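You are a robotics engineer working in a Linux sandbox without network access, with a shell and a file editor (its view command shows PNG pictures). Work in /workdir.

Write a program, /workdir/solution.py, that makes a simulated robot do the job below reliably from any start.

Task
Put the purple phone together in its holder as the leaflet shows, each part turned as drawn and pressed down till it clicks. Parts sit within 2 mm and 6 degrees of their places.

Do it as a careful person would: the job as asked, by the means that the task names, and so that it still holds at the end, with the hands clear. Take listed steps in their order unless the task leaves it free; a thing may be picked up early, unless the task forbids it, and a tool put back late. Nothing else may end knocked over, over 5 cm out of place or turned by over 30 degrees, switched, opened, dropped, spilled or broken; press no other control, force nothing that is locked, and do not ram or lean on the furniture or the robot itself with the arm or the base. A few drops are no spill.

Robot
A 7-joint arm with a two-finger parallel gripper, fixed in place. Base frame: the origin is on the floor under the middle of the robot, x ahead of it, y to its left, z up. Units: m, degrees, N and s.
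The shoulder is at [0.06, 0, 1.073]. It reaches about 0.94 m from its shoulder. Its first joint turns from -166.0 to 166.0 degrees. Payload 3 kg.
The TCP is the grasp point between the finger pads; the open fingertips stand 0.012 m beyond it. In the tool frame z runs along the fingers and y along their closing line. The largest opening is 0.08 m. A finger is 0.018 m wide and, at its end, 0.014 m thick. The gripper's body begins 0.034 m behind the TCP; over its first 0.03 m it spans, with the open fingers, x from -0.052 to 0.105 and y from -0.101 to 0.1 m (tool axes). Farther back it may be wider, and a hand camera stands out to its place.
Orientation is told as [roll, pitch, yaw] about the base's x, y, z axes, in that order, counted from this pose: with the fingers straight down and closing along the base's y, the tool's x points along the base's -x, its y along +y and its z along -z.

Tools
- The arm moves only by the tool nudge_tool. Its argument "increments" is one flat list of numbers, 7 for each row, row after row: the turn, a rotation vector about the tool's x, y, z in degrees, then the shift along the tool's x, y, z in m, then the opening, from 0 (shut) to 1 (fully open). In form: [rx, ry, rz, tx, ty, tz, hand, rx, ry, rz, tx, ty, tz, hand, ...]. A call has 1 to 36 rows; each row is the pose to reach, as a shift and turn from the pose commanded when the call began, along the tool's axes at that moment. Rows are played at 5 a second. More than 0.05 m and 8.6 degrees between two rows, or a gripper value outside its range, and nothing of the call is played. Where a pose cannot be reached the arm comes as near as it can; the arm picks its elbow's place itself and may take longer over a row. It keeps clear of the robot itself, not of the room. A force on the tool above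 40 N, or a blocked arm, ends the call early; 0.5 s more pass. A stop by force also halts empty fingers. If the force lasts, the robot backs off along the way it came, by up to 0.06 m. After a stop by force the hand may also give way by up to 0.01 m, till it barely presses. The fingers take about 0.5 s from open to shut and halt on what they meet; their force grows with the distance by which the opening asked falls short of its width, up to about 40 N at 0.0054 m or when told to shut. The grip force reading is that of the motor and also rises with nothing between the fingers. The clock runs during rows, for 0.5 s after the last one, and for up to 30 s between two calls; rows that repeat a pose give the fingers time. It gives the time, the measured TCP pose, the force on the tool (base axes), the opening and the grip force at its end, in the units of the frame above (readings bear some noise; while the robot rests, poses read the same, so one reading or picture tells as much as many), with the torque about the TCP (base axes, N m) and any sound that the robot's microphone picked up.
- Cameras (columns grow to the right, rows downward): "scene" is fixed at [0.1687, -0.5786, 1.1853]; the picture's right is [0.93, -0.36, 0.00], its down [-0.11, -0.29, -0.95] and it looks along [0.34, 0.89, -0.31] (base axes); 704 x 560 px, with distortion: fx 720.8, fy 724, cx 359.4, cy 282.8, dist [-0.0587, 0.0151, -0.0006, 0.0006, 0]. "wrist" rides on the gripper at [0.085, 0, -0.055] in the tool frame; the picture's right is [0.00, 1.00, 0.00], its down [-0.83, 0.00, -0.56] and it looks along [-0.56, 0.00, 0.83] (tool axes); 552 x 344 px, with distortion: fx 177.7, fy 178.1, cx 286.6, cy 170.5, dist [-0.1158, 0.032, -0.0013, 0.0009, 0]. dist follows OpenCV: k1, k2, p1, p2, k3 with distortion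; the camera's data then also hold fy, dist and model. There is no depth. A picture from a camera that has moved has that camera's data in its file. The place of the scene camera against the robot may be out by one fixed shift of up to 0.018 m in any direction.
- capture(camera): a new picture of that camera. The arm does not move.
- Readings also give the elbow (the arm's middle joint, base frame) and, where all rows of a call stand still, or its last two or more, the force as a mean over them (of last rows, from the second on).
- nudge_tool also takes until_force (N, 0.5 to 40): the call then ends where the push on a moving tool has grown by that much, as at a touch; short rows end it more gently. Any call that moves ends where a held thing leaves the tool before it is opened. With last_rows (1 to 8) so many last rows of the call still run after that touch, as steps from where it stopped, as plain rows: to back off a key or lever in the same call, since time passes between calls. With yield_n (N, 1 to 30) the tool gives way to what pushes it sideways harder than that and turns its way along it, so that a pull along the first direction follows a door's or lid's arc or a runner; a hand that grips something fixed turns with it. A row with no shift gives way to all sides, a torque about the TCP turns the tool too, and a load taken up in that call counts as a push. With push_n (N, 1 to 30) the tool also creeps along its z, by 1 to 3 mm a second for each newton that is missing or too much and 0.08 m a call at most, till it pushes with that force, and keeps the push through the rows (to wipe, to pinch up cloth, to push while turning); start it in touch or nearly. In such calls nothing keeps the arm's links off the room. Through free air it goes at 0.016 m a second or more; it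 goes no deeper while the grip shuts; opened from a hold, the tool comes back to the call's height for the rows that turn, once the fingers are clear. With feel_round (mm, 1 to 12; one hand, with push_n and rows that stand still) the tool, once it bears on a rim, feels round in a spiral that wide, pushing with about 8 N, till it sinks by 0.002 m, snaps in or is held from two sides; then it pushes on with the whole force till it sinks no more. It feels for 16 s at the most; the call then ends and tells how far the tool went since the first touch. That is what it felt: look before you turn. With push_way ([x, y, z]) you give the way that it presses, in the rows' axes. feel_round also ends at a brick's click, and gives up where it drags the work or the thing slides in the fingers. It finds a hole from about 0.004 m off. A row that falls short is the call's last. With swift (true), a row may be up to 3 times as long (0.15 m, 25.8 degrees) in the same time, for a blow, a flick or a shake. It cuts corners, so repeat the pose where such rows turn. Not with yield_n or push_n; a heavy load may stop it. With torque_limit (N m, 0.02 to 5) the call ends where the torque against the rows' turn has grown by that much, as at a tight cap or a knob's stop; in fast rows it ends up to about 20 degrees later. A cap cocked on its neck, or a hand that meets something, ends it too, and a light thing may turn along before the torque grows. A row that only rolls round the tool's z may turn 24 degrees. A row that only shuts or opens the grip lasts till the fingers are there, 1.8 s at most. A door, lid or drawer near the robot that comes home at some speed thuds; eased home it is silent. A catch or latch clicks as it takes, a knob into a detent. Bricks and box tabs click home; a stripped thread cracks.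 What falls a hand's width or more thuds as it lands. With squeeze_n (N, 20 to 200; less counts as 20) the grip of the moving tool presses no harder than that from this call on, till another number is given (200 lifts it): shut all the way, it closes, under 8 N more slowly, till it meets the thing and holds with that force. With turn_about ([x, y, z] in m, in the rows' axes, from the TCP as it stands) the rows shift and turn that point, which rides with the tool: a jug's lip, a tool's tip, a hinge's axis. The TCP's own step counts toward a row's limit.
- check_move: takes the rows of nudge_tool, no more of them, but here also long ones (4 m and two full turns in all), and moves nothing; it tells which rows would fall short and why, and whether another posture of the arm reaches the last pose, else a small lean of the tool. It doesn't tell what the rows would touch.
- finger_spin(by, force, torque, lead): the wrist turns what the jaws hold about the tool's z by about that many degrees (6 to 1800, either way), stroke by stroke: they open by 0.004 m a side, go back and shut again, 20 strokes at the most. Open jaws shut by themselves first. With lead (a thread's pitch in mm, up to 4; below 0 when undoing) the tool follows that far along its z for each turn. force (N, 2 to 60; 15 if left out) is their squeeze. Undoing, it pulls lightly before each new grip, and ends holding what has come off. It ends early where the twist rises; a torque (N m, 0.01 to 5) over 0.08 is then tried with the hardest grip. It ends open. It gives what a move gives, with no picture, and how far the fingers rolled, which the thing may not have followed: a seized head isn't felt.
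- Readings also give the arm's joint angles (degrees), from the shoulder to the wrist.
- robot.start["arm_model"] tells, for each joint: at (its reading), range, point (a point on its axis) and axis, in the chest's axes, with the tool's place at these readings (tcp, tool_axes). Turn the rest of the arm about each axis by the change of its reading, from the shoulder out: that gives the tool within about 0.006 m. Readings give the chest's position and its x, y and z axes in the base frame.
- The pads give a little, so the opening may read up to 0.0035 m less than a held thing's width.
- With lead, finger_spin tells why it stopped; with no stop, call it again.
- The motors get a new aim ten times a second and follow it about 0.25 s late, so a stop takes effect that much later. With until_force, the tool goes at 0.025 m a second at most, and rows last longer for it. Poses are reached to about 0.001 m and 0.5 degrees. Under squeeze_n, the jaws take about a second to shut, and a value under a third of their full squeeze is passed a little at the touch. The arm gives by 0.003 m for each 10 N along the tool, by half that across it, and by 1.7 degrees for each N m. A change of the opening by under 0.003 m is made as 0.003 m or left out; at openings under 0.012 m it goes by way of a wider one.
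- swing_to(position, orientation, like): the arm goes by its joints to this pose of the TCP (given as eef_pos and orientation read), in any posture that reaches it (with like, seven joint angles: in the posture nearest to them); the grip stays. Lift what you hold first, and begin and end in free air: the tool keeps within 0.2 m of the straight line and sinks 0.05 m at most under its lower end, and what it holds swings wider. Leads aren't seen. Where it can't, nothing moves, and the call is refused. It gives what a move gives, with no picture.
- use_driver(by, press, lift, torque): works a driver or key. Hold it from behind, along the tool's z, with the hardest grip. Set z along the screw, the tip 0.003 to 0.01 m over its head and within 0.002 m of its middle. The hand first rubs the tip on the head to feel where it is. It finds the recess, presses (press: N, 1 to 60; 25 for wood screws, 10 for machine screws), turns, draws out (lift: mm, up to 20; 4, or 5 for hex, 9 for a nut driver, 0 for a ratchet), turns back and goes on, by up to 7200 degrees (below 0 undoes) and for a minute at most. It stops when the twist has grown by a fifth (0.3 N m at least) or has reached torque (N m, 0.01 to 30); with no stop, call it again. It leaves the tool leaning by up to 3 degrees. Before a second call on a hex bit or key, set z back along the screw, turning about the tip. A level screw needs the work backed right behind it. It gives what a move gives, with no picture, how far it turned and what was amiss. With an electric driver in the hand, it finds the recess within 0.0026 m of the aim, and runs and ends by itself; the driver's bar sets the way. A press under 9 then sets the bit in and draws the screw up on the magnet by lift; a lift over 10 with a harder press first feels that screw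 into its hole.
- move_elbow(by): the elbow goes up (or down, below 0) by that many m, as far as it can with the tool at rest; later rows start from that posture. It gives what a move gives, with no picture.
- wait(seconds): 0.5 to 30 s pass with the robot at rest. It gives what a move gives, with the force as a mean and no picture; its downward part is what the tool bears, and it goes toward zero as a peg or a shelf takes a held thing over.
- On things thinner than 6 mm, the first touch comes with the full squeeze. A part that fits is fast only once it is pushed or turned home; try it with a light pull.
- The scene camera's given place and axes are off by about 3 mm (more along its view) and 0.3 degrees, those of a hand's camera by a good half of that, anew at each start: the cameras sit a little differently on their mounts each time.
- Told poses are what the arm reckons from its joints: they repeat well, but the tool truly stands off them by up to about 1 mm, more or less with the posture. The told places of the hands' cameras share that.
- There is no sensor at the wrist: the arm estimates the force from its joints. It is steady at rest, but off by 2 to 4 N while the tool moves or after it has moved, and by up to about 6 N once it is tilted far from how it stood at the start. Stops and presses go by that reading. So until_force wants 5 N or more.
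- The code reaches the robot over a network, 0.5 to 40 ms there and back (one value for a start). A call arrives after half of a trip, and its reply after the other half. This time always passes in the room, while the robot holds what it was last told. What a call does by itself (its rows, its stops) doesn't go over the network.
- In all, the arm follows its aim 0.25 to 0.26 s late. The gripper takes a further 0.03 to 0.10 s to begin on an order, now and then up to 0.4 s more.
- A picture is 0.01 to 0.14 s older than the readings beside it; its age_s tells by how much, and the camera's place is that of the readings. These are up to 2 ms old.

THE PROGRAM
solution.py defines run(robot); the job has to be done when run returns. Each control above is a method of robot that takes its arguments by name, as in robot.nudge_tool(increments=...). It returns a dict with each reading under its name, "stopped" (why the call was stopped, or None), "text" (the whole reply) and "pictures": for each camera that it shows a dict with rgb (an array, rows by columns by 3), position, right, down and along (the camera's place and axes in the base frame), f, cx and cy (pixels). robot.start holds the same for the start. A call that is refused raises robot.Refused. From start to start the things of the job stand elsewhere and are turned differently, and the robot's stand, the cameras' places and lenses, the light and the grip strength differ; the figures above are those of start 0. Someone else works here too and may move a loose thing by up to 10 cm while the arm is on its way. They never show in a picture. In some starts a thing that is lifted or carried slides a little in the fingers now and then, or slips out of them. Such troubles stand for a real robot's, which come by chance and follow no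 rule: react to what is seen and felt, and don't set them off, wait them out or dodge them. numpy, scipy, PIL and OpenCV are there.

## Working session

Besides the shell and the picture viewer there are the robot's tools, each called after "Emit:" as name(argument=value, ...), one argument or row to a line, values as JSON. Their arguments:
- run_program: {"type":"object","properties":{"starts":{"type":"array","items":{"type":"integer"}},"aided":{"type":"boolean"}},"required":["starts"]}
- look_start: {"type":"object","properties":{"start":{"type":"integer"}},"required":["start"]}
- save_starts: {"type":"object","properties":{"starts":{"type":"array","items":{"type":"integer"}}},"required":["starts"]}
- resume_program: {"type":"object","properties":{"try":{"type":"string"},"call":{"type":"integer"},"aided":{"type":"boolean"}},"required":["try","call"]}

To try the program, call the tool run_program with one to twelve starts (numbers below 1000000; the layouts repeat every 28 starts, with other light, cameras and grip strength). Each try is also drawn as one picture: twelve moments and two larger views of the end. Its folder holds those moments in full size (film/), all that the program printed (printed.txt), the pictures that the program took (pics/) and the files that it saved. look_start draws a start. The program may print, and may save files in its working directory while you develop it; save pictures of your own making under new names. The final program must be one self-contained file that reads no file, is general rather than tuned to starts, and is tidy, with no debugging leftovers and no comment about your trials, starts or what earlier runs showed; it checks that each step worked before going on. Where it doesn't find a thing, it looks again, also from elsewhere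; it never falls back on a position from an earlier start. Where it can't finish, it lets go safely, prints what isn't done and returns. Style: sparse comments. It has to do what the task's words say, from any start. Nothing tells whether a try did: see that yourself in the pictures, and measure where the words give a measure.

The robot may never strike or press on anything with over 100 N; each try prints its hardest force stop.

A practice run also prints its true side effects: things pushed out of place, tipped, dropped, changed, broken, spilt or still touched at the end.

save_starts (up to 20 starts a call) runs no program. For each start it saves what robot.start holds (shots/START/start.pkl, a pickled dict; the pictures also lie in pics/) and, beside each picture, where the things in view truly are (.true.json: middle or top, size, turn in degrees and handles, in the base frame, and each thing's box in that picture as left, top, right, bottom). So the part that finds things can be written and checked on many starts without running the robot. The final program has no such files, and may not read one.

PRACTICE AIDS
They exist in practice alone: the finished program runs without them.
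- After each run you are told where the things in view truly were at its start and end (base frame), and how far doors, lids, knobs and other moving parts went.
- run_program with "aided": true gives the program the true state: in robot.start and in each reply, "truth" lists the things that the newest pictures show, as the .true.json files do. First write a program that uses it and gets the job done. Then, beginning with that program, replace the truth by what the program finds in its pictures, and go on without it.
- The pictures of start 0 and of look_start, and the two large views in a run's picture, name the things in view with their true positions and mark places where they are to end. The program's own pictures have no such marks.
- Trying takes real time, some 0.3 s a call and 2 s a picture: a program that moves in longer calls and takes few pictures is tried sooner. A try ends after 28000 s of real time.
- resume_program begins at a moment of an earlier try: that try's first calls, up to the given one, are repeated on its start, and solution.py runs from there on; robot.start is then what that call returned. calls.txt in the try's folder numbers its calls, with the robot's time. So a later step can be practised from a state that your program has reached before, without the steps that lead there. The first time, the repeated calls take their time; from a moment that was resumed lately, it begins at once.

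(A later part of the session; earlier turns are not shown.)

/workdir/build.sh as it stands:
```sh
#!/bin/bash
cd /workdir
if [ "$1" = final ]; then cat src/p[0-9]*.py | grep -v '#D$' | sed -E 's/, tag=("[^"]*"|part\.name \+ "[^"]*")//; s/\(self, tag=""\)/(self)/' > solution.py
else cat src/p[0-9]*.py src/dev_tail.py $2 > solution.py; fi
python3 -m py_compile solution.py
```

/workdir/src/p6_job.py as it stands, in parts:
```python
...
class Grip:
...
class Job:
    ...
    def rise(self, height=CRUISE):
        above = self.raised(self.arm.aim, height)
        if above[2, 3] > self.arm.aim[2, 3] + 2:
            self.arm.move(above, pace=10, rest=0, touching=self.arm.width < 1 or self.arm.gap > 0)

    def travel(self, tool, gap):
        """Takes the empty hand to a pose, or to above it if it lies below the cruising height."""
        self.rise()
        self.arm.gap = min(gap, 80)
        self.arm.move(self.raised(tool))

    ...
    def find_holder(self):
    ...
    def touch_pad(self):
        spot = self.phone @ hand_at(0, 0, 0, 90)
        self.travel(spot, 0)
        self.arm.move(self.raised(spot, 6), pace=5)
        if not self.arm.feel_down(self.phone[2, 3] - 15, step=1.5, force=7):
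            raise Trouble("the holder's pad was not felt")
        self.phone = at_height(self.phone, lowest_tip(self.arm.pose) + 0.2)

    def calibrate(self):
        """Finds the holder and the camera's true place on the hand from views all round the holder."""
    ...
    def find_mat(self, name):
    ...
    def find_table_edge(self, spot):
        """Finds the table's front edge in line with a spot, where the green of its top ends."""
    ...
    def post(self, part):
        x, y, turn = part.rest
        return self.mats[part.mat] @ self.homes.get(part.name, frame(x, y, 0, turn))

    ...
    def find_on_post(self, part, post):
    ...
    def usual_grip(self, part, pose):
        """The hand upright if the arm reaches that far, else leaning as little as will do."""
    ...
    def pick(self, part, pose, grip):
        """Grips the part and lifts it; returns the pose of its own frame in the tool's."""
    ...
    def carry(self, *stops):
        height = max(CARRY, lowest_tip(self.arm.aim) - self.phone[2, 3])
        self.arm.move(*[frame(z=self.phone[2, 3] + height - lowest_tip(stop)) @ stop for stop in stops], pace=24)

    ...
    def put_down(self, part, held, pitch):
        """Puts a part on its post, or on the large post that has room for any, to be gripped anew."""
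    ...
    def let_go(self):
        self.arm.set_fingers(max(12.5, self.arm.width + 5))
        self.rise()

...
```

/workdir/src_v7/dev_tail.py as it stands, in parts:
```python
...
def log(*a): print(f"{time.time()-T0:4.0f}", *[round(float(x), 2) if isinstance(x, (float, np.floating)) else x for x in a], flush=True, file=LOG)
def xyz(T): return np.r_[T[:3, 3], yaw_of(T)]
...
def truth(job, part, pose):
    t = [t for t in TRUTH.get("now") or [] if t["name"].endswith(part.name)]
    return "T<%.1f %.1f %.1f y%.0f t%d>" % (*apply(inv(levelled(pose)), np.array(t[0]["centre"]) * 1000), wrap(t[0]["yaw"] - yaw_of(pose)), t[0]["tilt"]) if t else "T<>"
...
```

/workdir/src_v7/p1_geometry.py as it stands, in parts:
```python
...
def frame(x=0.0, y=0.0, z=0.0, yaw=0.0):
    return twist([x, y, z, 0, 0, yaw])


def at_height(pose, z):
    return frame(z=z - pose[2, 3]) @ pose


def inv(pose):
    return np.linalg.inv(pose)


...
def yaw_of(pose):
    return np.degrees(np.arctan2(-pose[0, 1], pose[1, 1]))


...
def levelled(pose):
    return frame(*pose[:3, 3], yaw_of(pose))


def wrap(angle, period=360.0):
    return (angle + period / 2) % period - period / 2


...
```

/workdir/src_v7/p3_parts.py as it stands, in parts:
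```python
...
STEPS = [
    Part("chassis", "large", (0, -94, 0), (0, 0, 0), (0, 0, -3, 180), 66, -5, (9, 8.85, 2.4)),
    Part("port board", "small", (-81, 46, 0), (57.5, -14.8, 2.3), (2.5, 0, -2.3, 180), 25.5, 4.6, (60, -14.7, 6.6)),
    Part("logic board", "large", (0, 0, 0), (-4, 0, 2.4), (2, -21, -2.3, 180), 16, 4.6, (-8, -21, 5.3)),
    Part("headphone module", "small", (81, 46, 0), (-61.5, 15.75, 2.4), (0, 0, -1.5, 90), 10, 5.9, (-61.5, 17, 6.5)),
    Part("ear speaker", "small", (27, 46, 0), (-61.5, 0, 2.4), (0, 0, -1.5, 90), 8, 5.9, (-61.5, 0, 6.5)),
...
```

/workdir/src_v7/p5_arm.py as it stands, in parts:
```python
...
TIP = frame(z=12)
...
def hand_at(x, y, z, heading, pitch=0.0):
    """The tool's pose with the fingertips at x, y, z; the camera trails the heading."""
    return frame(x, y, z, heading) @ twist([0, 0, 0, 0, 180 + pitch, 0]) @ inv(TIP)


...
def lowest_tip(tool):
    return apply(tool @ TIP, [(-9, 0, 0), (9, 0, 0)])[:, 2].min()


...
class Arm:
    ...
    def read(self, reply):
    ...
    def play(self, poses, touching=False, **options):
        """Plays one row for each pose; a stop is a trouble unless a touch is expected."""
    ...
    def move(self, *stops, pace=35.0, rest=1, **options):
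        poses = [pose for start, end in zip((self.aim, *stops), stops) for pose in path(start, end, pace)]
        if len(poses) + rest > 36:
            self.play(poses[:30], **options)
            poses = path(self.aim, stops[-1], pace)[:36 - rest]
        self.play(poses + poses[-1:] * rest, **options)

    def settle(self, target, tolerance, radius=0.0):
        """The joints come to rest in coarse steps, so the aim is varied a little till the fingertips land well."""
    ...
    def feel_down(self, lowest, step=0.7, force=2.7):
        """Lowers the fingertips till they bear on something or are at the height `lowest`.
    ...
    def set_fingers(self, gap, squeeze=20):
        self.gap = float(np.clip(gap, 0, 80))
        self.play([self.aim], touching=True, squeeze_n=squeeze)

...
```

Emit:
run_program(
  starts=[0,1,2,3],
  aided=true,
)

```text
start 0: the program ran to its end; ended at 1363 s after 781 calls; force stops 0; side effects: none; picture: runs/064_start0/film.png
truly, at the start (base frame, m): phone chassis middle [0.483, 0.607, 0.755], turned -93.0 degrees; logic board middle [0.577, 0.601, 0.753], turned -93.0 degrees; port board middle [0.617, 0.217, 0.753], turned -85.0 degrees; selfie camera middle [0.622, 0.163, 0.753], turned -85.0 degrees; ear speaker middle [0.626, 0.109, 0.753], turned -85.0 degrees; headphone module middle [0.63, 0.055, 0.753], turned -85.0 degrees; speaker block middle [0.567, 0.212, 0.754], turned -85.0 degrees; coin motor middle [0.572, 0.159, 0.753], turned -85.0 degrees; wide camera middle [0.576, 0.105, 0.753], turned -85.0 degrees; zoom camera middle [0.581, 0.051, 0.753], turned -85.0 degrees; square shield middle [0.515, 0.208, 0.752], turned -85.0 degrees; long shield middle [0.52, 0.154, 0.752], turned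 -85.0 degrees; micro sim middle [0.524, 0.101, 0.751], turned -85.0 degrees; memory card middle [0.529, 0.047, 0.751], turned -85.0 degrees; link board middle [0.464, 0.204, 0.752], turned -85.0 degrees; pouch battery middle [0.681, 0.195, 0.753], turned -85.0 degrees
truly, at the end (base frame, m): phone chassis middle [0.625, 0.36, 0.758], turned -90.0 degrees; logic board middle [0.625, 0.364, 0.758], turned -90.0 degrees; port board middle [0.616, 0.203, 0.754], turned -82.0 degrees; selfie camera middle [0.624, 0.15, 0.754], turned -82.0 degrees; ear speaker middle [0.631, 0.096, 0.754], turned -82.0 degrees; headphone module middle [0.637, 0.042, 0.755], turned -82.0 degrees; speaker block middle [0.567, 0.196, 0.754], turned -82.0 degrees; coin motor middle [0.574, 0.142, 0.754], turned -82.0 degrees; wide camera middle [0.582, 0.089, 0.754], turned -82.0 degrees; zoom camera middle [0.588, 0.036, 0.755], turned -82.0 degrees; square shield middle [0.515, 0.189, 0.752], turned -82.0 degrees; long shield middle [0.523, 0.136, 0.753], turned -82.0 degrees; link board middle [0.603, 0.348, 0.76], turned -89.0 degrees; pouch battery middle [0.681, 0.185, 0.754], turned -82.0 degrees; charging coil middle [0.694, 0.076, 0.753], turned -82.0 degrees; antenna cover middle [0.471, 0.129, 0.755], turned 8.0 degrees

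start 1: the program ran to its end; ended at 1226 s after 683 calls; force stops 0; side effects: none; picture: runs/064_start1/film.png
truly, at the start (base frame, m): phone chassis middle [0.473, 0.525, 0.755], turned -95.0 degrees; logic board middle [0.567, 0.516, 0.753], turned -95.0 degrees; port board middle [0.652, 0.129, 0.753], turned -86.0 degrees; selfie camera middle [0.656, 0.076, 0.753], turned -86.0 degrees; ear speaker middle [0.66, 0.022, 0.753], turned -86.0 degrees; headphone module middle [0.665, -0.032, 0.753], turned -86.0 degrees; speaker block middle [0.602, 0.126, 0.754], turned -86.0 degrees; coin motor middle [0.606, 0.072, 0.753], turned -86.0 degrees; wide camera middle [0.611, 0.018, 0.753], turned -86.0 degrees; zoom camera middle [0.615, -0.036, 0.753], turned -86.0 degrees; square shield middle [0.55, 0.121, 0.752], turned -86.0 degrees; long shield middle [0.555, 0.068, 0.752], turned -86.0 degrees; micro sim middle [0.559, 0.014, 0.751], turned -86.0 degrees; memory card middle [0.563, -0.04, 0.751], turned -86.0 degrees; link board middle [0.499, 0.117, 0.752], turned -86.0 degrees; pouch battery middle [0.716, 0.107, 0.753], turned -86.0 degrees
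truly, at the end (base frame, m): phone chassis middle [0.625, 0.31, 0.758], turned -90.0 degrees; logic board middle [0.625, 0.314, 0.758], turned -90.0 degrees; port board middle [0.652, 0.127, 0.753], turned -85.0 degrees; selfie camera middle [0.657, 0.074, 0.753], turned -85.0 degrees; ear speaker middle [0.661, 0.02, 0.754], turned -85.0 degrees; headphone module middle [0.666, -0.034, 0.754], turned -85.0 degrees; speaker block middle [0.602, 0.123, 0.754], turned -85.0 degrees; coin motor middle [0.607, 0.069, 0.753], turned -85.0 degrees; wide camera middle [0.611, 0.016, 0.754], turned -85.0 degrees; zoom camera middle [0.616, -0.038, 0.754], turned -85.0 degrees; square shield middle [0.551, 0.119, 0.752], turned -85.0 degrees; long shield middle [0.555, 0.065, 0.752], turned -85.0 degrees; memory card middle [0.604, 0.28, 0.76], turned -91.0 degrees; link board middle [0.499, 0.115, 0.752], turned -85.0 degrees; pouch battery middle [0.716, 0.106, 0.753], turned -85.0 degrees; charging coil middle [0.725, -0.002, 0.752], turned -85.0 degrees

start 2: the program ran to its end; ended at 1401 s after 811 calls; force stops 0; side effects: none; picture: runs/064_start2/film.png
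truly, at the start (base frame, m): phone chassis middle [0.065, 0.657, 0.755], turned -36.0 degrees; logic board middle [0.12, 0.733, 0.753], turned -36.0 degrees; port board middle [0.42, 0.49, 0.753], turned -40.0 degrees; selfie camera middle [0.461, 0.456, 0.753], turned -40.0 degrees; ear speaker middle [0.503, 0.422, 0.753], turned -40.0 degrees; headphone module middle [0.545, 0.387, 0.753], turned -40.0 degrees; speaker block middle [0.388, 0.452, 0.754], turned -40.0 degrees; coin motor middle [0.43, 0.417, 0.753], turned -40.0 degrees; wide camera middle [0.471, 0.383, 0.753], turned -40.0 degrees; zoom camera middle [0.513, 0.349, 0.753], turned -40.0 degrees; square shield middle [0.355, 0.412, 0.752], turned -40.0 degrees; long shield middle [0.397, 0.377, 0.752], turned -40.0 degrees; micro sim middle [0.438, 0.343, 0.751], turned -40.0 degrees; memory card middle [0.48, 0.309, 0.751], turned -40.0 degrees; link board middle [0.322, 0.372, 0.752], turned -40.0 degrees; pouch battery middle [0.48, 0.521, 0.753], turned -40.0 degrees
truly, at the end (base frame, m): phone chassis middle [0.293, 0.59, 0.758], turned -45.0 degrees; logic board middle [0.291, 0.593, 0.758], turned -45.0 degrees; port board middle [0.421, 0.489, 0.753], turned -39.0 degrees; selfie camera middle [0.463, 0.455, 0.753], turned -39.0 degrees; ear speaker middle [0.505, 0.421, 0.753], turned -39.0 degrees; headphone module middle [0.547, 0.386, 0.753], turned -39.0 degrees; speaker block middle [0.39, 0.451, 0.754], turned -39.0 degrees; coin motor middle [0.431, 0.416, 0.753], turned -39.0 degrees; wide camera middle [0.473, 0.382, 0.753], turned -39.0 degrees; zoom camera middle [0.515, 0.348, 0.753], turned -39.0 degrees; square shield middle [0.357, 0.41, 0.752], turned -39.0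 degrees; long shield middle [0.398, 0.376, 0.752], turned -39.0 degrees; micro sim middle [0.287, 0.568, 0.76], turned -42.0 degrees; memory card middle [0.3, 0.554, 0.76], turned -45.0 degrees; link board middle [0.324, 0.37, 0.752], turned -39.0 degrees; pouch battery middle [0.482, 0.52, 0.753], turned -39.0 degrees

start 3: the program ran to its end; ended at 1483 s after 781 calls; force stops 0; side effects: ph sim on the floor; picture: runs/064_start3/film.png
truly, at the start (base frame, m): phone chassis middle [0.499, 0.538, 0.755], turned -88.0 degrees; logic board middle [0.593, 0.541, 0.753], turned -88.0 degrees; port board middle [0.621, 0.145, 0.753], turned -97.0 degrees; selfie camera middle [0.615, 0.092, 0.753], turned -97.0 degrees; ear speaker middle [0.609, 0.038, 0.753], turned -97.0 degrees; headphone module middle [0.603, -0.016, 0.753], turned -97.0 degrees; speaker block middle [0.572, 0.151, 0.754], turned -97.0 degrees; coin motor middle [0.565, 0.097, 0.753], turned -97.0 degrees; wide camera middle [0.559, 0.044, 0.753], turned -97.0 degrees; zoom camera middle [0.553, -0.01, 0.753], turned -97.0 degrees; square shield middle [0.52, 0.157, 0.752], turned -97.0 degrees; long shield middle [0.514, 0.103, 0.752], turned -97.0 degrees; micro sim middle [0.508, 0.05, 0.751], turned -97.0 degrees; memory card middle [0.502, -0.004, 0.751], turned -97.0 degrees; link board middle [0.468, 0.163, 0.752], turned -97.0 degrees; pouch battery middle [0.68, 0.112, 0.753], turned -97.0 degrees
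truly, at the end (base frame, m): phone chassis middle [0.625, 0.31, 0.758], turned -90.0 degrees; logic board middle [0.625, 0.314, 0.758], turned -90.0 degrees; port board middle [0.621, 0.144, 0.753], turned -96.0 degrees; selfie camera middle [0.615, 0.091, 0.753], turned -96.0 degrees; ear speaker middle [0.609, 0.037, 0.753], turned -96.0 degrees; headphone module middle [0.603, -0.017, 0.753], turned -96.0 degrees; speaker block middle [0.572, 0.15, 0.754], turned -96.0 degrees; coin motor middle [0.566, 0.096, 0.753], turned -96.0 degrees; wide camera middle [0.559, 0.043, 0.753], turned -96.0 degrees; zoom camera middle [0.553, -0.011, 0.753], turned -96.0 degrees; square shield middle [0.52, 0.156, 0.752], turned -96.0 degrees; long shield middle [0.514, 0.102, 0.752], turned -96.0 degrees; memory card middle [0.515, -0.036, 0.743], turned 83.0 degrees; link board middle [0.468, 0.162, 0.752], turned -96.0 degrees; pouch battery middle [0.68, 0.112, 0.753], turned -96.0 degrees; charging coil middle [0.668, 0.003, 0.752], turned -96.0 degrees
```

```bash
cd /workdir; sed -i 's/\[:420\]/[:700]/' summ.py; python3 summ.py 064
```

```text
== runs/064_start0
memory c inj@222 -76 -11 y5 t0 +231 slid@-13 0 -0 y0 t0 +244 slid@-13 1 -0 y-1 t0 +239 slid@-13 0 -0 y-7 t0 +234 slid@-26 0 -0 y-4 t0 +238 slid@-26 -1 -0 y-0 t0 +237 slid@-11 0 -0 y-4 t0 +235 slid@-28 0 -0 y-1 t0 +235 slid@-26 -0 -0 y1 t0 +233 slid@-10 0 -0 y-2 t0 +226 slid@-3 0 -0 y-1 t0 +224 slid@-3 0 -0 y1 t0 +223 slid@-1 1 -0 y0 t0 +223 slid@-0 0 -0 y0 t0 +222 g3.1 notheld@310 -84 -11 y-7 t0 GIVEUP
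micro si inj@224 -77 -11 y4 t0 +210 slid@-11 0 -0 y-1 t0 +228 slid@-14 1 -0 y-1 t0 +223 slid@-13 0 -0 y0 t0 +221 slid@-22 1 -0 y-0 t0 +222 slid@-13 1 0 y0 t0 +212 slid@-23 2 0 y-1 t0 +203 slid@-7 -0 0 y0 t0 +212 slid@-8 -0 0 y-0 t0 +209 slid@-2 2 0 y-2 t0 +211 slid@-3 1 0 y0 t0 +212 slid@-4 0 -0 y0 t0 +208 slid@-1 1 -0 y0 t0 +198 g3.1 notheld@338 -64 -14 y10 t0 -136t8 g4.7 noclick GIVEUP
== runs/064_start1
memory c inj@272 -43 -11 y4 t0 +235 slid@-28 1 -0 y1 t0 +251 slid@-10 2 -0 y-0 t0 +249 slid@-10 1 -0 y1 t0 +251 slid@-9 1 -0 y0 t0 +241 slid@-9 1 -0 y1 t0 +240 slid@-5 1 -0 y1 t0 +231 slid@-4 0 -1 y1 t0 +231 slid@-2 0 -0 y0 t0 +232 g3.1 notheld@360 -40 -11 y-116 t0 +232 slid@6 -1 -0 y25 t0 +240 slid@1 -0 -0 y9 t0 +224 slid@1 -0 -0 y1 t0 +221 g3.1 CLICK
micro si inj@260 -43 -11 y4 t0 +215 slid@-8 1 -0 y-0 t0 +230 slid@-10 1 -0 y0 t0 +226 slid@-11 1 -0 y-0 t0 +226 slid@-6 0 -0 y-0 t0 +225 slid@-21 2 -0 y4 t0 +212 slid@-9 11 -0 y4 t0 +231 slid@-3 1 -3 y3 t0 -0t94 -0t97 -0t79 -0t60 -0t102 -0t102 -5t90 -0t107 -33t9 GIVEUP
== runs/064_start2
memory c inj@215 -52 -12 y4 t0 +237 slid@-11 0 -1 y1 t0 +256 slid@-11 0 -1 y1 t0 +247 slid@-9 1 -1 y1 t0 +238 slid@-11 0 -1 y1 t0 +236 slid@-10 0 -1 y-1 t0 +234 slid@-8 1 -1 y-1 t0 +228 slid@-4 -0 -1 y-1 t0 +222 slid@-1 -0 -1 y-0 t0 +227 g3.1 notheld@346 -38 -12 y81 t0 +215 slid@-4 -1 -1 y37 t0 +235 slid@-1 0 -1 y9 t0 +232 slid@-0 -1 -1 y1 t0 +234 g3.1 back0(-0 -1 -1 y0 t0) CLICK
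micro si inj@232 -51 -12 y4 t0 +215 slid@-9 0 -1 y1 t0 +238 slid@-9 0 -1 y-0 t0 +236 slid@-25 0 -1 y1 t0 +224 slid@-8 0 -1 y3 t0 +232 slid@-7 0 -1 y1 t0 +228 slid@-9 -0 -1 y1 t0 +216 slid@-2 0 -1 y-0 t0 +203 slid@-0 0 -1 y-1 t0 +197 g3.1 notheld@352 -34 -12 y54 t0 +160 slid@-1 -0 -1 y16 t0 +201 slid@-1 -0 -1 y16 t0 +201 slid@-0 -0 -2 y2 t0 +194 g3.1 CLICK
== runs/064_start3
memory c inj@198 -85 -11 y-6 t0 +240 slid@-11 1 -0 y2 t0 +256 slid@-12 2 -0 y1 t0 +246 slid@11 0 -0 y-1 t0 +241 slid@-18 -1 -0 y0 t0 +245 slid@-10 0 -0 y1 t0 +228 slid@-10 1 -0 y-0 t0 +221 slid@-4 4 -0 y1 t0 +259 slid@-11 0 -0 y1 t0 +261 slid@-10 1 -0 y-1 t0 +256 slid@-1 -0 -0 y-0 t0 +245 g3.1 notheld@323 -109 -11 y-101 t0 +215 slid@5 -0 -0 y60 t0 +253 slid@2 0 -0 y25 t0 +220 slid@0 0 -0 y-0 t0 GIVEUP
micro si inj@109 -68 -14 y-9 t180 -0t82 +176t180 slid@-0 0 -0 y179 t180 +197t180 slid@2 1 -0 y-166 t180 +201t180 slid@-2 -0 -0 y2 t180 +201t180 slid@-2 -1 -0 y0 t180 +199t180 slid@-3 -0 -0 y0 t180 +201t180 slid@0 1 -0 y-180 t180 +191t180 slid@0 1 -0 y179 t178 +170t173 g3.4 notheld@498 2 -754 y1 t0 -1t90 -0t73 -0t57 -1t130 -0t101 -28 -23t180 -0t180 -0t31 slid@340 -11 -755 y7 t0 GIVEUP
```

```bash
cd /workdir && for s in 0 1 2 3; do echo == $s; grep -E "free grip|felt|gripped 1[12] " runs/064_start$s/log.txt | cut -c1-130; done; python3 summ.py 064_start0 memory 12000 | grep -E "^(drag|slid|weighed)" | cut -c1-110 | head -42; grep -E "^ *[0-9]+ small" runs/064_start0/log.txt | cut -c1-150
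```

```text
== 0
 131   gripped 11 9.5 11.2 T<0.8 0.4 0.8 y0 t9>
 433   free grip [  13.5    0.    -2.4   -0.     0.  -180. ] 11 3.1 False 
 438   felt -0.25 True
 439   gripped 11 0.0 11.2 T<-29.3 -20.5 -0.8 y-11 t0>
 445   gripped 12 11.0 12.2 T<1.5 0.5 0.8 y-0 t1>
 725   free grip [13.5 -0.  -2.4 -0.  -0.  -0. ] 12 3.1 False 
 734   felt 1.67 False
 734   gripped 12 0.0 17.4 T<-0.9 6.6 -4.4 y5 t0>
 754   free grip [   5.82    0.54   -3.19    0.68   12.5  -179.53] 12 4.76 False 
 759   felt 0.27 True
 759   gripped 12 9.9 12.3 T<172.5 72.3 -13.3 y2 t0>
== 1
 127   gripped 11 10.0 11.3 T<0.4 0.4 0.5 y0 t0>
 322   free grip [ 13.5  -0.   -2.4   0.   -0.  180. ] 11 3.1 False 
 327   felt -0.3 True
 327   gripped 11 0.0 11.3 T<-14.6 -8.7 -0.5 y-121 t0>
 417   free grip [-13.5   0.   -2.4   0.   -0.  180. ] 11 3.1 False 
 422   felt 0.14 True
 423   gripped 11 9.5 11.2 T<0.5 -1.2 1.4 y-4 t8>
 437   gripped 12 11.0 12.2 T<0.2 -0.5 0.5 y0 t1>
== 2
 111   gripped 11 10.0 11.3 T<-0.1 0.0 0.5 y-1 t3>
 311   free grip [13.5 -0.  -2.4 -0.  -0.  -0. ] 11 3.1 False 
 318   felt -0.11 True
 319   gripped 11 0.0 11.2 T<-10.3 -6.0 -1.9 y76 t0>
 413   free grip [13.5 -0.  -2.4 -0.  -0.  -0. ] 11 3.1 False 
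 418   felt 0.76 True
 418   gripped 11 10.0 11.2 T<-0.0 -1.2 -0.6 y0 t0>
 426   gripped 11 10.0 11.3 T<-0.6 -0.9 -0.6 y-1 t1>
 443   gripped 12 10.9 12.2 T<0.3 -0.8 -0.5 y-0 t5>
 643   free grip [13.5 -0.  -2.4 -0.  -0.  -0. ] 12 3.1 False 
 649   felt -0.3 True
 650   gripped 12 0.0 12.3 T<-6.3 0.1 -1.8 y49 t0>
 731   free grip [ 13.5   0.   -2.4   0.   -0.  180. ] 12 3.1 False 
 741   felt -0.36 True
 742   gripped 12 11.0 12.2 T<-0.1 -0.5 -1.8 y3 t0>
== 3
 122   gripped 11 9.9 11.3 T<0.1 -0.0 0.4 y1 t2>
 366   free grip [ 13.5   0.   -2.4   0.   -0.  180. ] 11 3.1 False 
 380   felt 0.4 True
 381   gripped 11 0.0 11.2 T<-19.8 -12.9 -1.0 y-94 t0>
 458   gripped 12 10.9 12.1 T<0.3 -0.5 0.4 y-0 t5>
 760   free grip [ 14.06   0.05   0.43   3.42 -19.06  -0.33] 12.0 3.41 False 
 765   felt 0.28 True
weighed 2.31 0.0 T<0.5 0.3 -0.6 y0 t0>
drag 119.0 119 -0.09 0.0 [1.   0.08]
slid to [254.32 -74.26 -10.8    4.74] T<-13.4 0.8 -0.2 y0 t0>
weighed 2.44 0.0 T<0.3 0.1 -0.6 y1 t0>
drag 100.0 100 0.37 0.0 [1.   0.08]
slid to [272.5  -72.   -10.8    4.74] T<-13.6 1.6 -0.2 y-1 t0>
weighed 2.39 0.0 T<0.2 0.2 -0.6 y0 t0>
drag 196.75 82 1.02 4.5 [1.   0.08]
slid to [290.55 -69.13 -10.8    4.74] T<-13.7 0.8 -0.2 y-7 t0>
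weighed 2.34 0.0 T<-0.0 0.1 -0.6 y0 t0>
drag 158.5 64 6.75 4.5 [1.   0.08]
slid to [308.75 -66.91 -10.8    4.74] T<-26.9 0.7 -0.2 y-4 t0>
weighed 2.38 0.0 T<1.0 0.5 -0.6 y-0 t0>
drag 153.53 60 -0.0 4.68 [1.   0.08]
slid to [312.73 -66.32 -10.8    1.21] T<-26.9 -1.6 -0.2 y-0 t0>
weighed 2.37 0.0 T<0.6 0.1 -0.6 y0 t0>
drag 139.38 55 3.63 4.5 [1.   0.08]
slid to [317.14 -65.89 -10.8    4.74] T<-11.3 0.4 -0.2 y-4 t0>
weighed 2.35 0.0 T<0.8 -0.3 -0.6 y0 t0>
drag 96.88 35 3.99 4.5 [1.   0.08]
slid to [336.9  -63.49 -10.8    4.74] T<-28.1 0.4 -0.2 y-1 t0>
weighed 2.35 0.0 T<0.3 0.4 -0.6 y1 t0>
drag 89.31 31 -0.0 4.57 [1.   0.08]
slid to [339.42 -63.32 -10.8    3.27] T<-26.7 -0.6 -0.2 y1 t0>
weighed 2.33 0.0 T<0.5 -0.1 -0.6 y1 t0>
drag 79.88 27 1.85 4.5 [1.   0.08]
slid to [339.24 -63.09 -10.8    4.74] T<-10.4 0.6 -0.2 y-2 t0>
weighed 2.26 0.0 T<0.2 0.0 -0.6 y1 t0>
drag 11.0 11 2.53 0.0 [1.   0.08]
slid to [339.63 -62.51 -10.8    4.74] T<-3.8 0.5 -0.2 y-1 t0>
weighed 2.24 0.0 T<0.8 0.2 -0.9 y-0 t0>
drag 4.06 4 0.0 0.01 [1.   0.08]
slid to [339.05 -62.31 -10.5    4.54] T<-3.2 0.2 -0.5 y1 t0>
weighed 2.23 0.0 T<0.6 0.3 -1.2 y0 t0>
drag 4.0 4 -0.24 0.0 [1.   0.08]
slid to [339.22 -62.36 -10.19   4.74] T<-1.3 1.1 -0.8 y0 t0>
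weighed 2.23 0.0 T<0.5 0.5 -0.8 y0 t0>
drag 2.01 2 0.0 0.0 [1.   0.08]
slid to [339.39 -61.69 -10.59   4.7 ] T<-0.5 0.4 -0.4 y0 t0>
weighed 2.22 0.0 T<0.4 0.3 -1.1 y1 t0>
  78 small [0.8252055184364319, 0.8252055184364319] [227.42 -47.85  -2.8    4.7 ] 0.58
 139 small [0.8184303641319275, 0.8273432850837708] [227.76 -48.32  -2.8    4.74] 0.59
 450 small [0.8029372692108154, 0.8126230835914612] [228.54 -47.52  -2.8    4.83] 0.59
 739 small [0.8218967386245728, 0.8311994739532471] [244.32 -43.54  -2.8    7.99] 0.59
```

```bash
cd /workdir && python3 summ.py 064_start1 micro 12000 | grep -E "^(drag|slid|weighed|>>)" | cut -c1-110 | head -24; grep -E "^ *[0-9]+ small" runs/064_start1/log.txt | cut -c1-150; python3 summ.py 064_start3 micro 12000 | grep -E "^(drag|slid|weighed|>>|edge|free|felt|grip)" | cut -c1-130 | head -40
```

```text
>> INJECTED: the held thing left the tool None [] [-0.5, 0.7, 0.8] [-35.9, 36.5, 41.5, 130.1, -50.5, 31.0, -48
weighed 2.15 0.0 T<0.5 0.1 -0.8 y-0 t0>
drag 118.0 118 0.38 0.0 [1.   0.07]
slid to [292.16 -41.73 -10.8    4.13] T<-8.4 1.3 -0.5 y-0 t0>
weighed 2.3 0.0 T<0.4 -0.2 -0.8 y0 t0>
drag 94.87 94 -0.0 0.03 [1.   0.07]
slid to [315.22 -38.62 -10.8    3.52] T<-10.5 1.1 -0.5 y0 t0>
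weighed 2.26 0.0 T<0.2 0.4 -0.8 y0 t0>
drag 73.0 73 0.66 0.0 [1.   0.07]
slid to [336.46 -36.29 -10.8    4.13] T<-11.6 1.9 -0.5 y-0 t0>
weighed 2.26 0.0 T<0.3 0.6 -0.8 y-0 t0>
drag 53.0 53 0.01 0.0 [1.   0.07]
slid to [356.35 -33.56 -10.8    4.13] T<-6.6 0.6 -0.5 y-0 t0>
weighed 2.25 0.0 T<0.4 0.5 -0.8 y-0 t0>
drag 28.0 28 0.13 0.0 [1.   0.07]
slid to [377.29 -31.93 -10.8    4.13] T<-21.4 2.0 -0.5 y4 t0>
weighed 2.12 0.0 T<0.1 0.6 -0.8 y0 t0>
drag 61.82 31 -0.0 2.42 [ 0.76 -0.65]
slid to [379.21 -52.36 -10.8    7.47] T<-9.1 11.1 -0.5 y4 t0>
weighed 2.31 0.0 T<-0.1 0.1 -0.8 y-0 t0>
drag 10.0 10 -7.68 0.0 [1.   0.07]
slid to [378.83 -41.85 -10.8    4.13] T<-3.0 1.5 -3.5 y3 t0>
weighed 0.0 94.09 T<7.0 5.7 -6.6 y-115 t0>
weighed 0.0 97.33 T<-2.8 -8.3 -7.8 y143 t0>
  76 small [0.8003233806610107, 0.8003233806610107] [263.71 -12.54  -2.8    4.38] 0.55
 133 small [0.7873145937919617, 0.7961969375610352] [264.34 -13.98  -2.8    4.09] 0.57
 331 small [0.7854858040809631, 0.7938888072967529] [265.22 -13.77  -2.8    4.13] 0.53
 443 small [0.7890729904174805, 0.7996476888656616] [264.99 -13.65  -2.8    4.13] 0.57
 611 small [0.7972084283828735, 0.8072614669799805] [266.85 -13.13  -2.8    4.4 ] 0.55
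gripped 12 10.9 12.1 T<0.3 -0.5 0.4 y-0 t5>
>> INJECTED: the held thing left the tool None [] [0.6, -0.4, -0.5] [-7.8, 36.9, 32.9, 122.7, -39.8, 31.5, -32.2]
weighed 0.0 81.93 T<153.6 183.7 -9.3 y-129 t180>
weighed 1.76 180.0 T<-0.3 0.6 -0.9 y-180 t180>
edge -239.0 29.22 3.99
drag 334.51 18 -0.0 5.84 [-0.71 -0.71]
slid to [ 96.16 -80.81 -13.8  170.67] T<-0.1 0.9 -0.6 y179 t180>
weighed 1.97 180.0 T<0.3 0.2 -0.9 y180 t180>
edge -239.0 28.15 3.29
drag 156.0 156 -80.33 0.0 [-0. -1.]
slid to [  96.45 -113.51  -13.8    90.  ] T<2.8 1.3 -0.6 y-166 t180>
weighed 2.01 180.0 T<0.6 -0.6 -0.9 y0 t180>
edge -239.0 29.65 3.92
drag 127.0 127 -13.8 0.0 [-0. -1.]
slid to [  95.59 -141.99  -13.8   -90.  ] T<-2.3 -0.4 -0.6 y2 t180>
weighed 2.01 180.0 T<0.6 -0.2 -0.9 y0 t180>
edge -239.0 30.71 3.32
drag 98.0 98 -1.73 0.0 [-0. -1.]
slid to [  95.3  -171.05  -13.8   -90.  ] T<-2.3 -1.1 -0.6 y0 t180>
weighed 1.99 180.0 T<0.3 -0.7 -0.9 y0 t180>
edge -239.5 29.37 12.86
drag 70.0 70 0.27 0.0 [-0. -1.]
slid to [  94.84 -200.42  -13.8   -90.  ] T<-3.7 -0.7 -0.6 y0 t180>
weighed 2.01 180.0 T<-0.3 -0.0 -0.9 y180 t180>
edge -239.5 29.44 10.0
drag 42.0 42 -0.18 0.0 [-0. -1.]
slid to [  94.15 -228.36  -13.8    90.  ] T<0.7 1.0 -0.6 y-180 t180>
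weighed 1.91 180.0 T<-0.4 0.3 -0.9 y-180 t180>
edge -239.0 27.55 10.29
drag 10.09 10 -0.0 0.01 [-0. -1.]
slid to [  93.47 -237.28  -13.8    89.76] T<0.6 1.3 -0.6 y179 t178>
weighed 1.7 173.0 T<0.7 0.5 -1.1 y-1 t177>
edge -239.0 24.95 11.63
free grip [ 14.06   0.05   0.43   3.42 -19.06  -0.33] 12.0 3.41 False
>> None thud, thud [] [-0.3, 1.3, -0.3] [-39.2, 36.0, 59.2, 146.7, -42.4, 35.9, -121.4]
felt 0.28 True
gripped 12.0 0.3 12.1 T<-246.5 400.2 -740.7 y92 t0>
weighed 0.01 90.0 T<50.8 470.4 -738.1 y50 t0>
weighed 0.0 73.33 T<258.8 60.2 -755.4 y-13 t0>
weighed 0.0 57.45 T<-281.0 -393.9 -762.2 y-127 t0>
```

```bash
cd /workdir
cat > x33.py <<'E'

def now(name):
    t = [t for t in TRUTH.get("now") or [] if t["name"].endswith(name)]
    return (t[0]["tilt"], frame(*np.array(t[0]["centre"]) * 1000, t[0]["yaw"])) if t else (999, np.eye(4))
def xrun(s):
    s.find_holder(); s.touch_pad(); s.calibrate(); s.find_mat("small"); s.find_mat("large")
    rng = np.random.default_rng(int(abs(s.mount[0, 3]) * 1e5)); arm = s.arm
    P = {p.name: p for p in STEPS}
    # table edge: touch, then card with growing overhang
    s.find_table_edge(s.phone @ frame(30)); E = s.edge
    t = E @ hand_at(0, -14, -2.4, 90); s.travel(t, 0); arm.move(t, pace=4); arm.play([arm.aim] * 2)
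    tr = []
    for y in np.arange(-11, -6.4, 0.5):
        arm.play([E @ hand_at(0, y, -2.4, 90)] * 3, touching=True)
        tr.append("%.1f:%.1f/%.0f" % (y + 9, (inv(E) @ arm.pose @ TIP)[1, 3] + 9, (inv(E)[:3, :3] @ arm.reply.get("mean force", arm.reply["force"]))[1]))
    log("TOUCH", " ".join(tr)); arm.move(t); s.rise()
    part = P["memory card"]; pose = s.find_on_post(part, s.post(part))
    try:
        held = s.pick(part, pose, Grip(pose @ hand_at(12, 0, -2.4, 180), part.width))
        for o, c in ((5, 4.5), (5, 4.5), (5.5, 5), (5.5, 4.5), (5.5, 4), (5.5, 4), (6, 4.5), (6, 4), (6.5, 4.5), (7, 4.5), (7.5, 4.5), (8, 4.5)):
            goal = E @ frame(0, 7.5 - o, 0, -90); tool = goal @ frame(z=0.5) @ inv(held)
            s.carry(tool); arm.settle(tool, 0.3); at = at_height(levelled(arm.pose @ held), goal[2, 3])
            arm.set_fingers(16); arm.read(s.robot.wait(seconds=6)); r = truth(s, part, at); s.rise()
            if now(part.name)[0] > 10: log("OVER", o, 7.5 - (inv(E) @ at)[1, 3], "FELL", r); break
            log("OVER", o, 7.5 - (inv(E) @ at)[1, 3], r, "next cover", c)
            held = s.pick(part, at, Grip(at @ hand_at(16.5 - c, 0, -2.4, 180), part.width))
        else: s.put_down(part, held, 0)
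    except Trouble as e: log("OVER lost", e); s.let_go()
    part = P["micro sim"]; name = part.name; home = s.mats["small"] @ frame(0, 71.5, -8); pose = s.find_on_post(part, s.post(part))
    try: held = s.pick(part, pose, Grip(s.usual_grip(part, pose), part.width))
    except Trouble: s.let_go(); return
    tool = home @ frame(z=3.2) @ inv(held); s.carry(tool); arm.move(tool, pace=4); s.let_go()
    for k in range(45):
        t, p = now(name)
        if t > 5 or p[2, 3] < home[2, 3] - 2.2: log("END", name, t, p[2, 3] - home[2, 3]); break
        p = at_height(p, home[2, 3] + 0.7); loc = xyz(inv(home) @ p)
        goal = home @ frame(-np.sign(loc[0] + .01) * 22, 0)
        d = (goal - p)[:2, 3]; dist = min(np.hypot(*d), 28); u = d / np.hypot(*d)
        pre = rng.choice([0.7, 0.3, 0, -0.3]); side = rng.choice([0, 0, 3]); pace = rng.choice([1.2, 0.6])
        turn = -wrap(loc[3], 180); spin = p @ frame(yaw=turn) @ inv(p)
        tool = inv(spin) @ frame(*p[:3, 3], yaw_of(home) + 180) @ hand_at(0, side, 0, 0)
        s.travel(tool, 0); arm.move(frame(z=3) @ tool, pace=5, until_force=8)
        arm.feel_down(lowest_tip(tool) - 3, step=0.5, force=1.8)
        z0 = lowest_tip(arm.pose)
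        a = at_height(arm.aim, arm.pose[2, 3] - pre)
        arm.move(a, spin @ a, frame(*u * dist) @ spin @ a, pace=pace, touching=True); st = arm.stopped
        z1 = lowest_tip(arm.pose)
        s.rise(); t, q = now(name); m = (q - p)[:2, 3]
        log("DRAG", pre, side, pace, "%.2f %.1f %.0f %.0f %d %d %.1f %.1f" % (m @ u / dist, np.cross(u, m), turn, wrap(yaw_of(q) - yaw_of(p)), bool(st), t, z0 - p[2, 3], z1 - z0))
Job.run = xrun
E
./build.sh dev x33.py
```

```text
(no output)
```

Emit:
run_program(
  starts=[0,2,3,7],
  aided=true,
)

```text
start 0: the program ran to its end; ended at 1254 s after 780 calls; force stops 2, the hardest at 40 N; side effects: none; picture: runs/065_start0/film.png
truly, at the start (base frame, m): phone chassis middle [0.483, 0.607, 0.755], turned -93.0 degrees; logic board middle [0.577, 0.601, 0.753], turned -93.0 degrees; port board middle [0.617, 0.217, 0.753], turned -85.0 degrees; selfie camera middle [0.622, 0.163, 0.753], turned -85.0 degrees; ear speaker middle [0.626, 0.109, 0.753], turned -85.0 degrees; headphone module middle [0.63, 0.055, 0.753], turned -85.0 degrees; speaker block middle [0.567, 0.212, 0.754], turned -85.0 degrees; coin motor middle [0.572, 0.159, 0.753], turned -85.0 degrees; wide camera middle [0.576, 0.105, 0.753], turned -85.0 degrees; zoom camera middle [0.581, 0.051, 0.753], turned -85.0 degrees; square shield middle [0.515, 0.208, 0.752], turned -85.0 degrees; long shield middle [0.52, 0.154, 0.752], turned -85.0 degrees; micro sim middle [0.524, 0.101, 0.751], turned -85.0 degrees; memory card middle [0.529, 0.047, 0.751], turned -85.0 degrees; link board middle [0.464, 0.204, 0.752], turned -85.0 degrees; pouch battery middle [0.681, 0.195, 0.753], turned -85.0 degrees
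truly, at the end (base frame, m): phone chassis middle [0.483, 0.607, 0.755], turned -93.0 degrees; logic board middle [0.577, 0.601, 0.753], turned -93.0 degrees; port board middle [0.617, 0.217, 0.753], turned -85.0 degrees; selfie camera middle [0.622, 0.164, 0.753], turned -85.0 degrees; ear speaker middle [0.625, 0.109, 0.753], turned -85.0 degrees; headphone module middle [0.631, 0.056, 0.753], turned -85.0 degrees; speaker block middle [0.567, 0.213, 0.754], turned -85.0 degrees; coin motor middle [0.572, 0.159, 0.753], turned -85.0 degrees; wide camera middle [0.576, 0.106, 0.753], turned -85.0 degrees; zoom camera middle [0.581, 0.052, 0.753], turned -85.0 degrees; square shield middle [0.516, 0.209, 0.752], turned -85.0 degrees; long shield middle [0.52, 0.155, 0.752], turned -85.0 degrees; micro sim middle [0.647, 0.147, 0.743], turned -83.0 degrees; memory card middle [0.387, 0.33, 0.74], turned 180.0 degrees; link board middle [0.464, 0.205, 0.752], turned -85.0 degrees; pouch battery middle [0.681, 0.196, 0.753], turned -85.0 degrees

start 2: the program ran to its end; ended at 1217 s after 757 calls; force stops 1, the hardest at 40 N; side effects: ph memory on the floor; picture: runs/065_start2/film.png
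truly, at the start (base frame, m): phone chassis middle [0.065, 0.657, 0.755], turned -36.0 degrees; logic board middle [0.12, 0.733, 0.753], turned -36.0 degrees; port board middle [0.42, 0.49, 0.753], turned -40.0 degrees; selfie camera middle [0.461, 0.456, 0.753], turned -40.0 degrees; ear speaker middle [0.503, 0.422, 0.753], turned -40.0 degrees; headphone module middle [0.545, 0.387, 0.753], turned -40.0 degrees; speaker block middle [0.388, 0.452, 0.754], turned -40.0 degrees; coin motor middle [0.43, 0.417, 0.753], turned -40.0 degrees; wide camera middle [0.471, 0.383, 0.753], turned -40.0 degrees; zoom camera middle [0.513, 0.349, 0.753], turned -40.0 degrees; square shield middle [0.355, 0.412, 0.752], turned -40.0 degrees; long shield middle [0.397, 0.377, 0.752], turned -40.0 degrees; micro sim middle [0.438, 0.343, 0.751], turned -40.0 degrees; memory card middle [0.48, 0.309, 0.751], turned -40.0 degrees; link board middle [0.322, 0.372, 0.752], turned -40.0 degrees; pouch battery middle [0.48, 0.521, 0.753], turned -40.0 degrees
truly, at the end (base frame, m): phone chassis middle [0.065, 0.657, 0.755], turned -36.0 degrees; logic board middle [0.12, 0.733, 0.753], turned -36.0 degrees; port board middle [0.42, 0.491, 0.753], turned -39.0 degrees; selfie camera middle [0.461, 0.457, 0.753], turned -39.0 degrees; ear speaker middle [0.503, 0.423, 0.753], turned -39.0 degrees; headphone module middle [0.545, 0.388, 0.753], turned -39.0 degrees; speaker block middle [0.388, 0.453, 0.754], turned -39.0 degrees; coin motor middle [0.429, 0.418, 0.753], turned -39.0 degrees; wide camera middle [0.471, 0.384, 0.753], turned -39.0 degrees; zoom camera middle [0.513, 0.35, 0.753], turned -39.0 degrees; square shield middle [0.355, 0.412, 0.752], turned -39.0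 degrees; long shield middle [0.396, 0.378, 0.752], turned -39.0 degrees; micro sim middle [0.497, 0.461, 0.743], turned -38.0 degrees; link board middle [0.322, 0.372, 0.752], turned -39.0 degrees; pouch battery middle [0.48, 0.522, 0.753], turned -39.0 degrees; charging coil middle [0.563, 0.453, 0.752], turned -39.0 degrees

start 3: the program ran to its end; ended at 1187 s after 731 calls; force stops 1, the hardest at 40 N; side effects: none; picture: runs/065_start3/film.png
truly, at the start (base frame, m): phone chassis middle [0.499, 0.538, 0.755], turned -88.0 degrees; logic board middle [0.593, 0.541, 0.753], turned -88.0 degrees; port board middle [0.621, 0.145, 0.753], turned -97.0 degrees; selfie camera middle [0.615, 0.092, 0.753], turned -97.0 degrees; ear speaker middle [0.609, 0.038, 0.753], turned -97.0 degrees; headphone module middle [0.603, -0.016, 0.753], turned -97.0 degrees; speaker block middle [0.572, 0.151, 0.754], turned -97.0 degrees; coin motor middle [0.565, 0.097, 0.753], turned -97.0 degrees; wide camera middle [0.559, 0.044, 0.753], turned -97.0 degrees; zoom camera middle [0.553, -0.01, 0.753], turned -97.0 degrees; square shield middle [0.52, 0.157, 0.752], turned -97.0 degrees; long shield middle [0.514, 0.103, 0.752], turned -97.0 degrees; micro sim middle [0.508, 0.05, 0.751], turned -97.0 degrees; memory card middle [0.502, -0.004, 0.751], turned -97.0 degrees; link board middle [0.468, 0.163, 0.752], turned -97.0 degrees; pouch battery middle [0.68, 0.112, 0.753], turned -97.0 degrees
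truly, at the end (base frame, m): phone chassis middle [0.499, 0.538, 0.755], turned -88.0 degrees; logic board middle [0.593, 0.541, 0.753], turned -88.0 degrees; port board middle [0.622, 0.146, 0.753], turned -96.0 degrees; selfie camera middle [0.616, 0.093, 0.753], turned -96.0 degrees; ear speaker middle [0.61, 0.039, 0.753], turned -96.0 degrees; headphone module middle [0.604, -0.015, 0.753], turned -96.0 degrees; speaker block middle [0.572, 0.152, 0.754], turned -96.0 degrees; coin motor middle [0.566, 0.098, 0.753], turned -96.0 degrees; wide camera middle [0.56, 0.045, 0.753], turned -96.0 degrees; zoom camera middle [0.554, -0.009, 0.753], turned -96.0 degrees; square shield middle [0.52, 0.158, 0.752], turned -96.0 degrees; long shield middle [0.514, 0.104, 0.752], turned -96.0 degrees; micro sim middle [0.64, 0.075, 0.743], turned -98.0 degrees; memory card middle [0.388, 0.28, 0.74], turned -179.0 degrees; link board middle [0.469, 0.163, 0.752], turned -96.0 degrees; pouch battery middle [0.68, 0.113, 0.753], turned -96.0 degrees

start 7: the program ran to its end; ended at 1823 s after 1173 calls; force stops 0; side effects: none; picture: runs/065_start7/film.png
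truly, at the start (base frame, m): phone chassis middle [0.062, 0.706, 0.755], turned -50.0 degrees; logic board middle [0.134, 0.766, 0.753], turned -50.0 degrees; port board middle [0.439, 0.504, 0.753], turned -47.0 degrees; selfie camera middle [0.476, 0.464, 0.753], turned -47.0 degrees; ear speaker middle [0.513, 0.424, 0.753], turned -47.0 degrees; headphone module middle [0.549, 0.385, 0.753], turned -47.0 degrees; speaker block middle [0.403, 0.47, 0.754], turned -47.0 degrees; coin motor middle [0.439, 0.43, 0.753], turned -47.0 degrees; wide camera middle [0.476, 0.39, 0.753], turned -47.0 degrees; zoom camera middle [0.513, 0.351, 0.753], turned -47.0 degrees; square shield middle [0.364, 0.434, 0.752], turned -47.0 degrees; long shield middle [0.401, 0.395, 0.752], turned -47.0 degrees; micro sim middle [0.438, 0.355, 0.751], turned -47.0 degrees; memory card middle [0.474, 0.315, 0.751], turned -47.0 degrees; link board middle [0.326, 0.399, 0.752], turned -47.0 degrees; pouch battery middle [0.503, 0.526, 0.753], turned -47.0 degrees
truly, at the end (base frame, m): phone chassis middle [0.062, 0.706, 0.755], turned -50.0 degrees; logic board middle [0.134, 0.766, 0.753], turned -50.0 degrees; port board middle [0.439, 0.504, 0.753], turned -47.0 degrees; selfie camera middle [0.476, 0.464, 0.753], turned -47.0 degrees; ear speaker middle [0.512, 0.424, 0.753], turned -48.0 degrees; headphone module middle [0.55, 0.385, 0.753], turned -47.0 degrees; speaker block middle [0.403, 0.47, 0.754], turned -47.0 degrees; coin motor middle [0.439, 0.43, 0.753], turned -47.0 degrees; wide camera middle [0.476, 0.391, 0.753], turned -47.0 degrees; zoom camera middle [0.513, 0.351, 0.753], turned -47.0 degrees; square shield middle [0.365, 0.435, 0.752], turned -47.0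 degrees; long shield middle [0.401, 0.395, 0.752], turned -47.0 degrees; micro sim middle [0.515, 0.46, 0.743], turned -46.0 degrees; memory card middle [0.473, 0.317, 0.751], turned -42.0 degrees; link board middle [0.326, 0.399, 0.752], turned -47.0 degrees; pouch battery middle [0.503, 0.526, 0.753], turned -47.0 degrees
```

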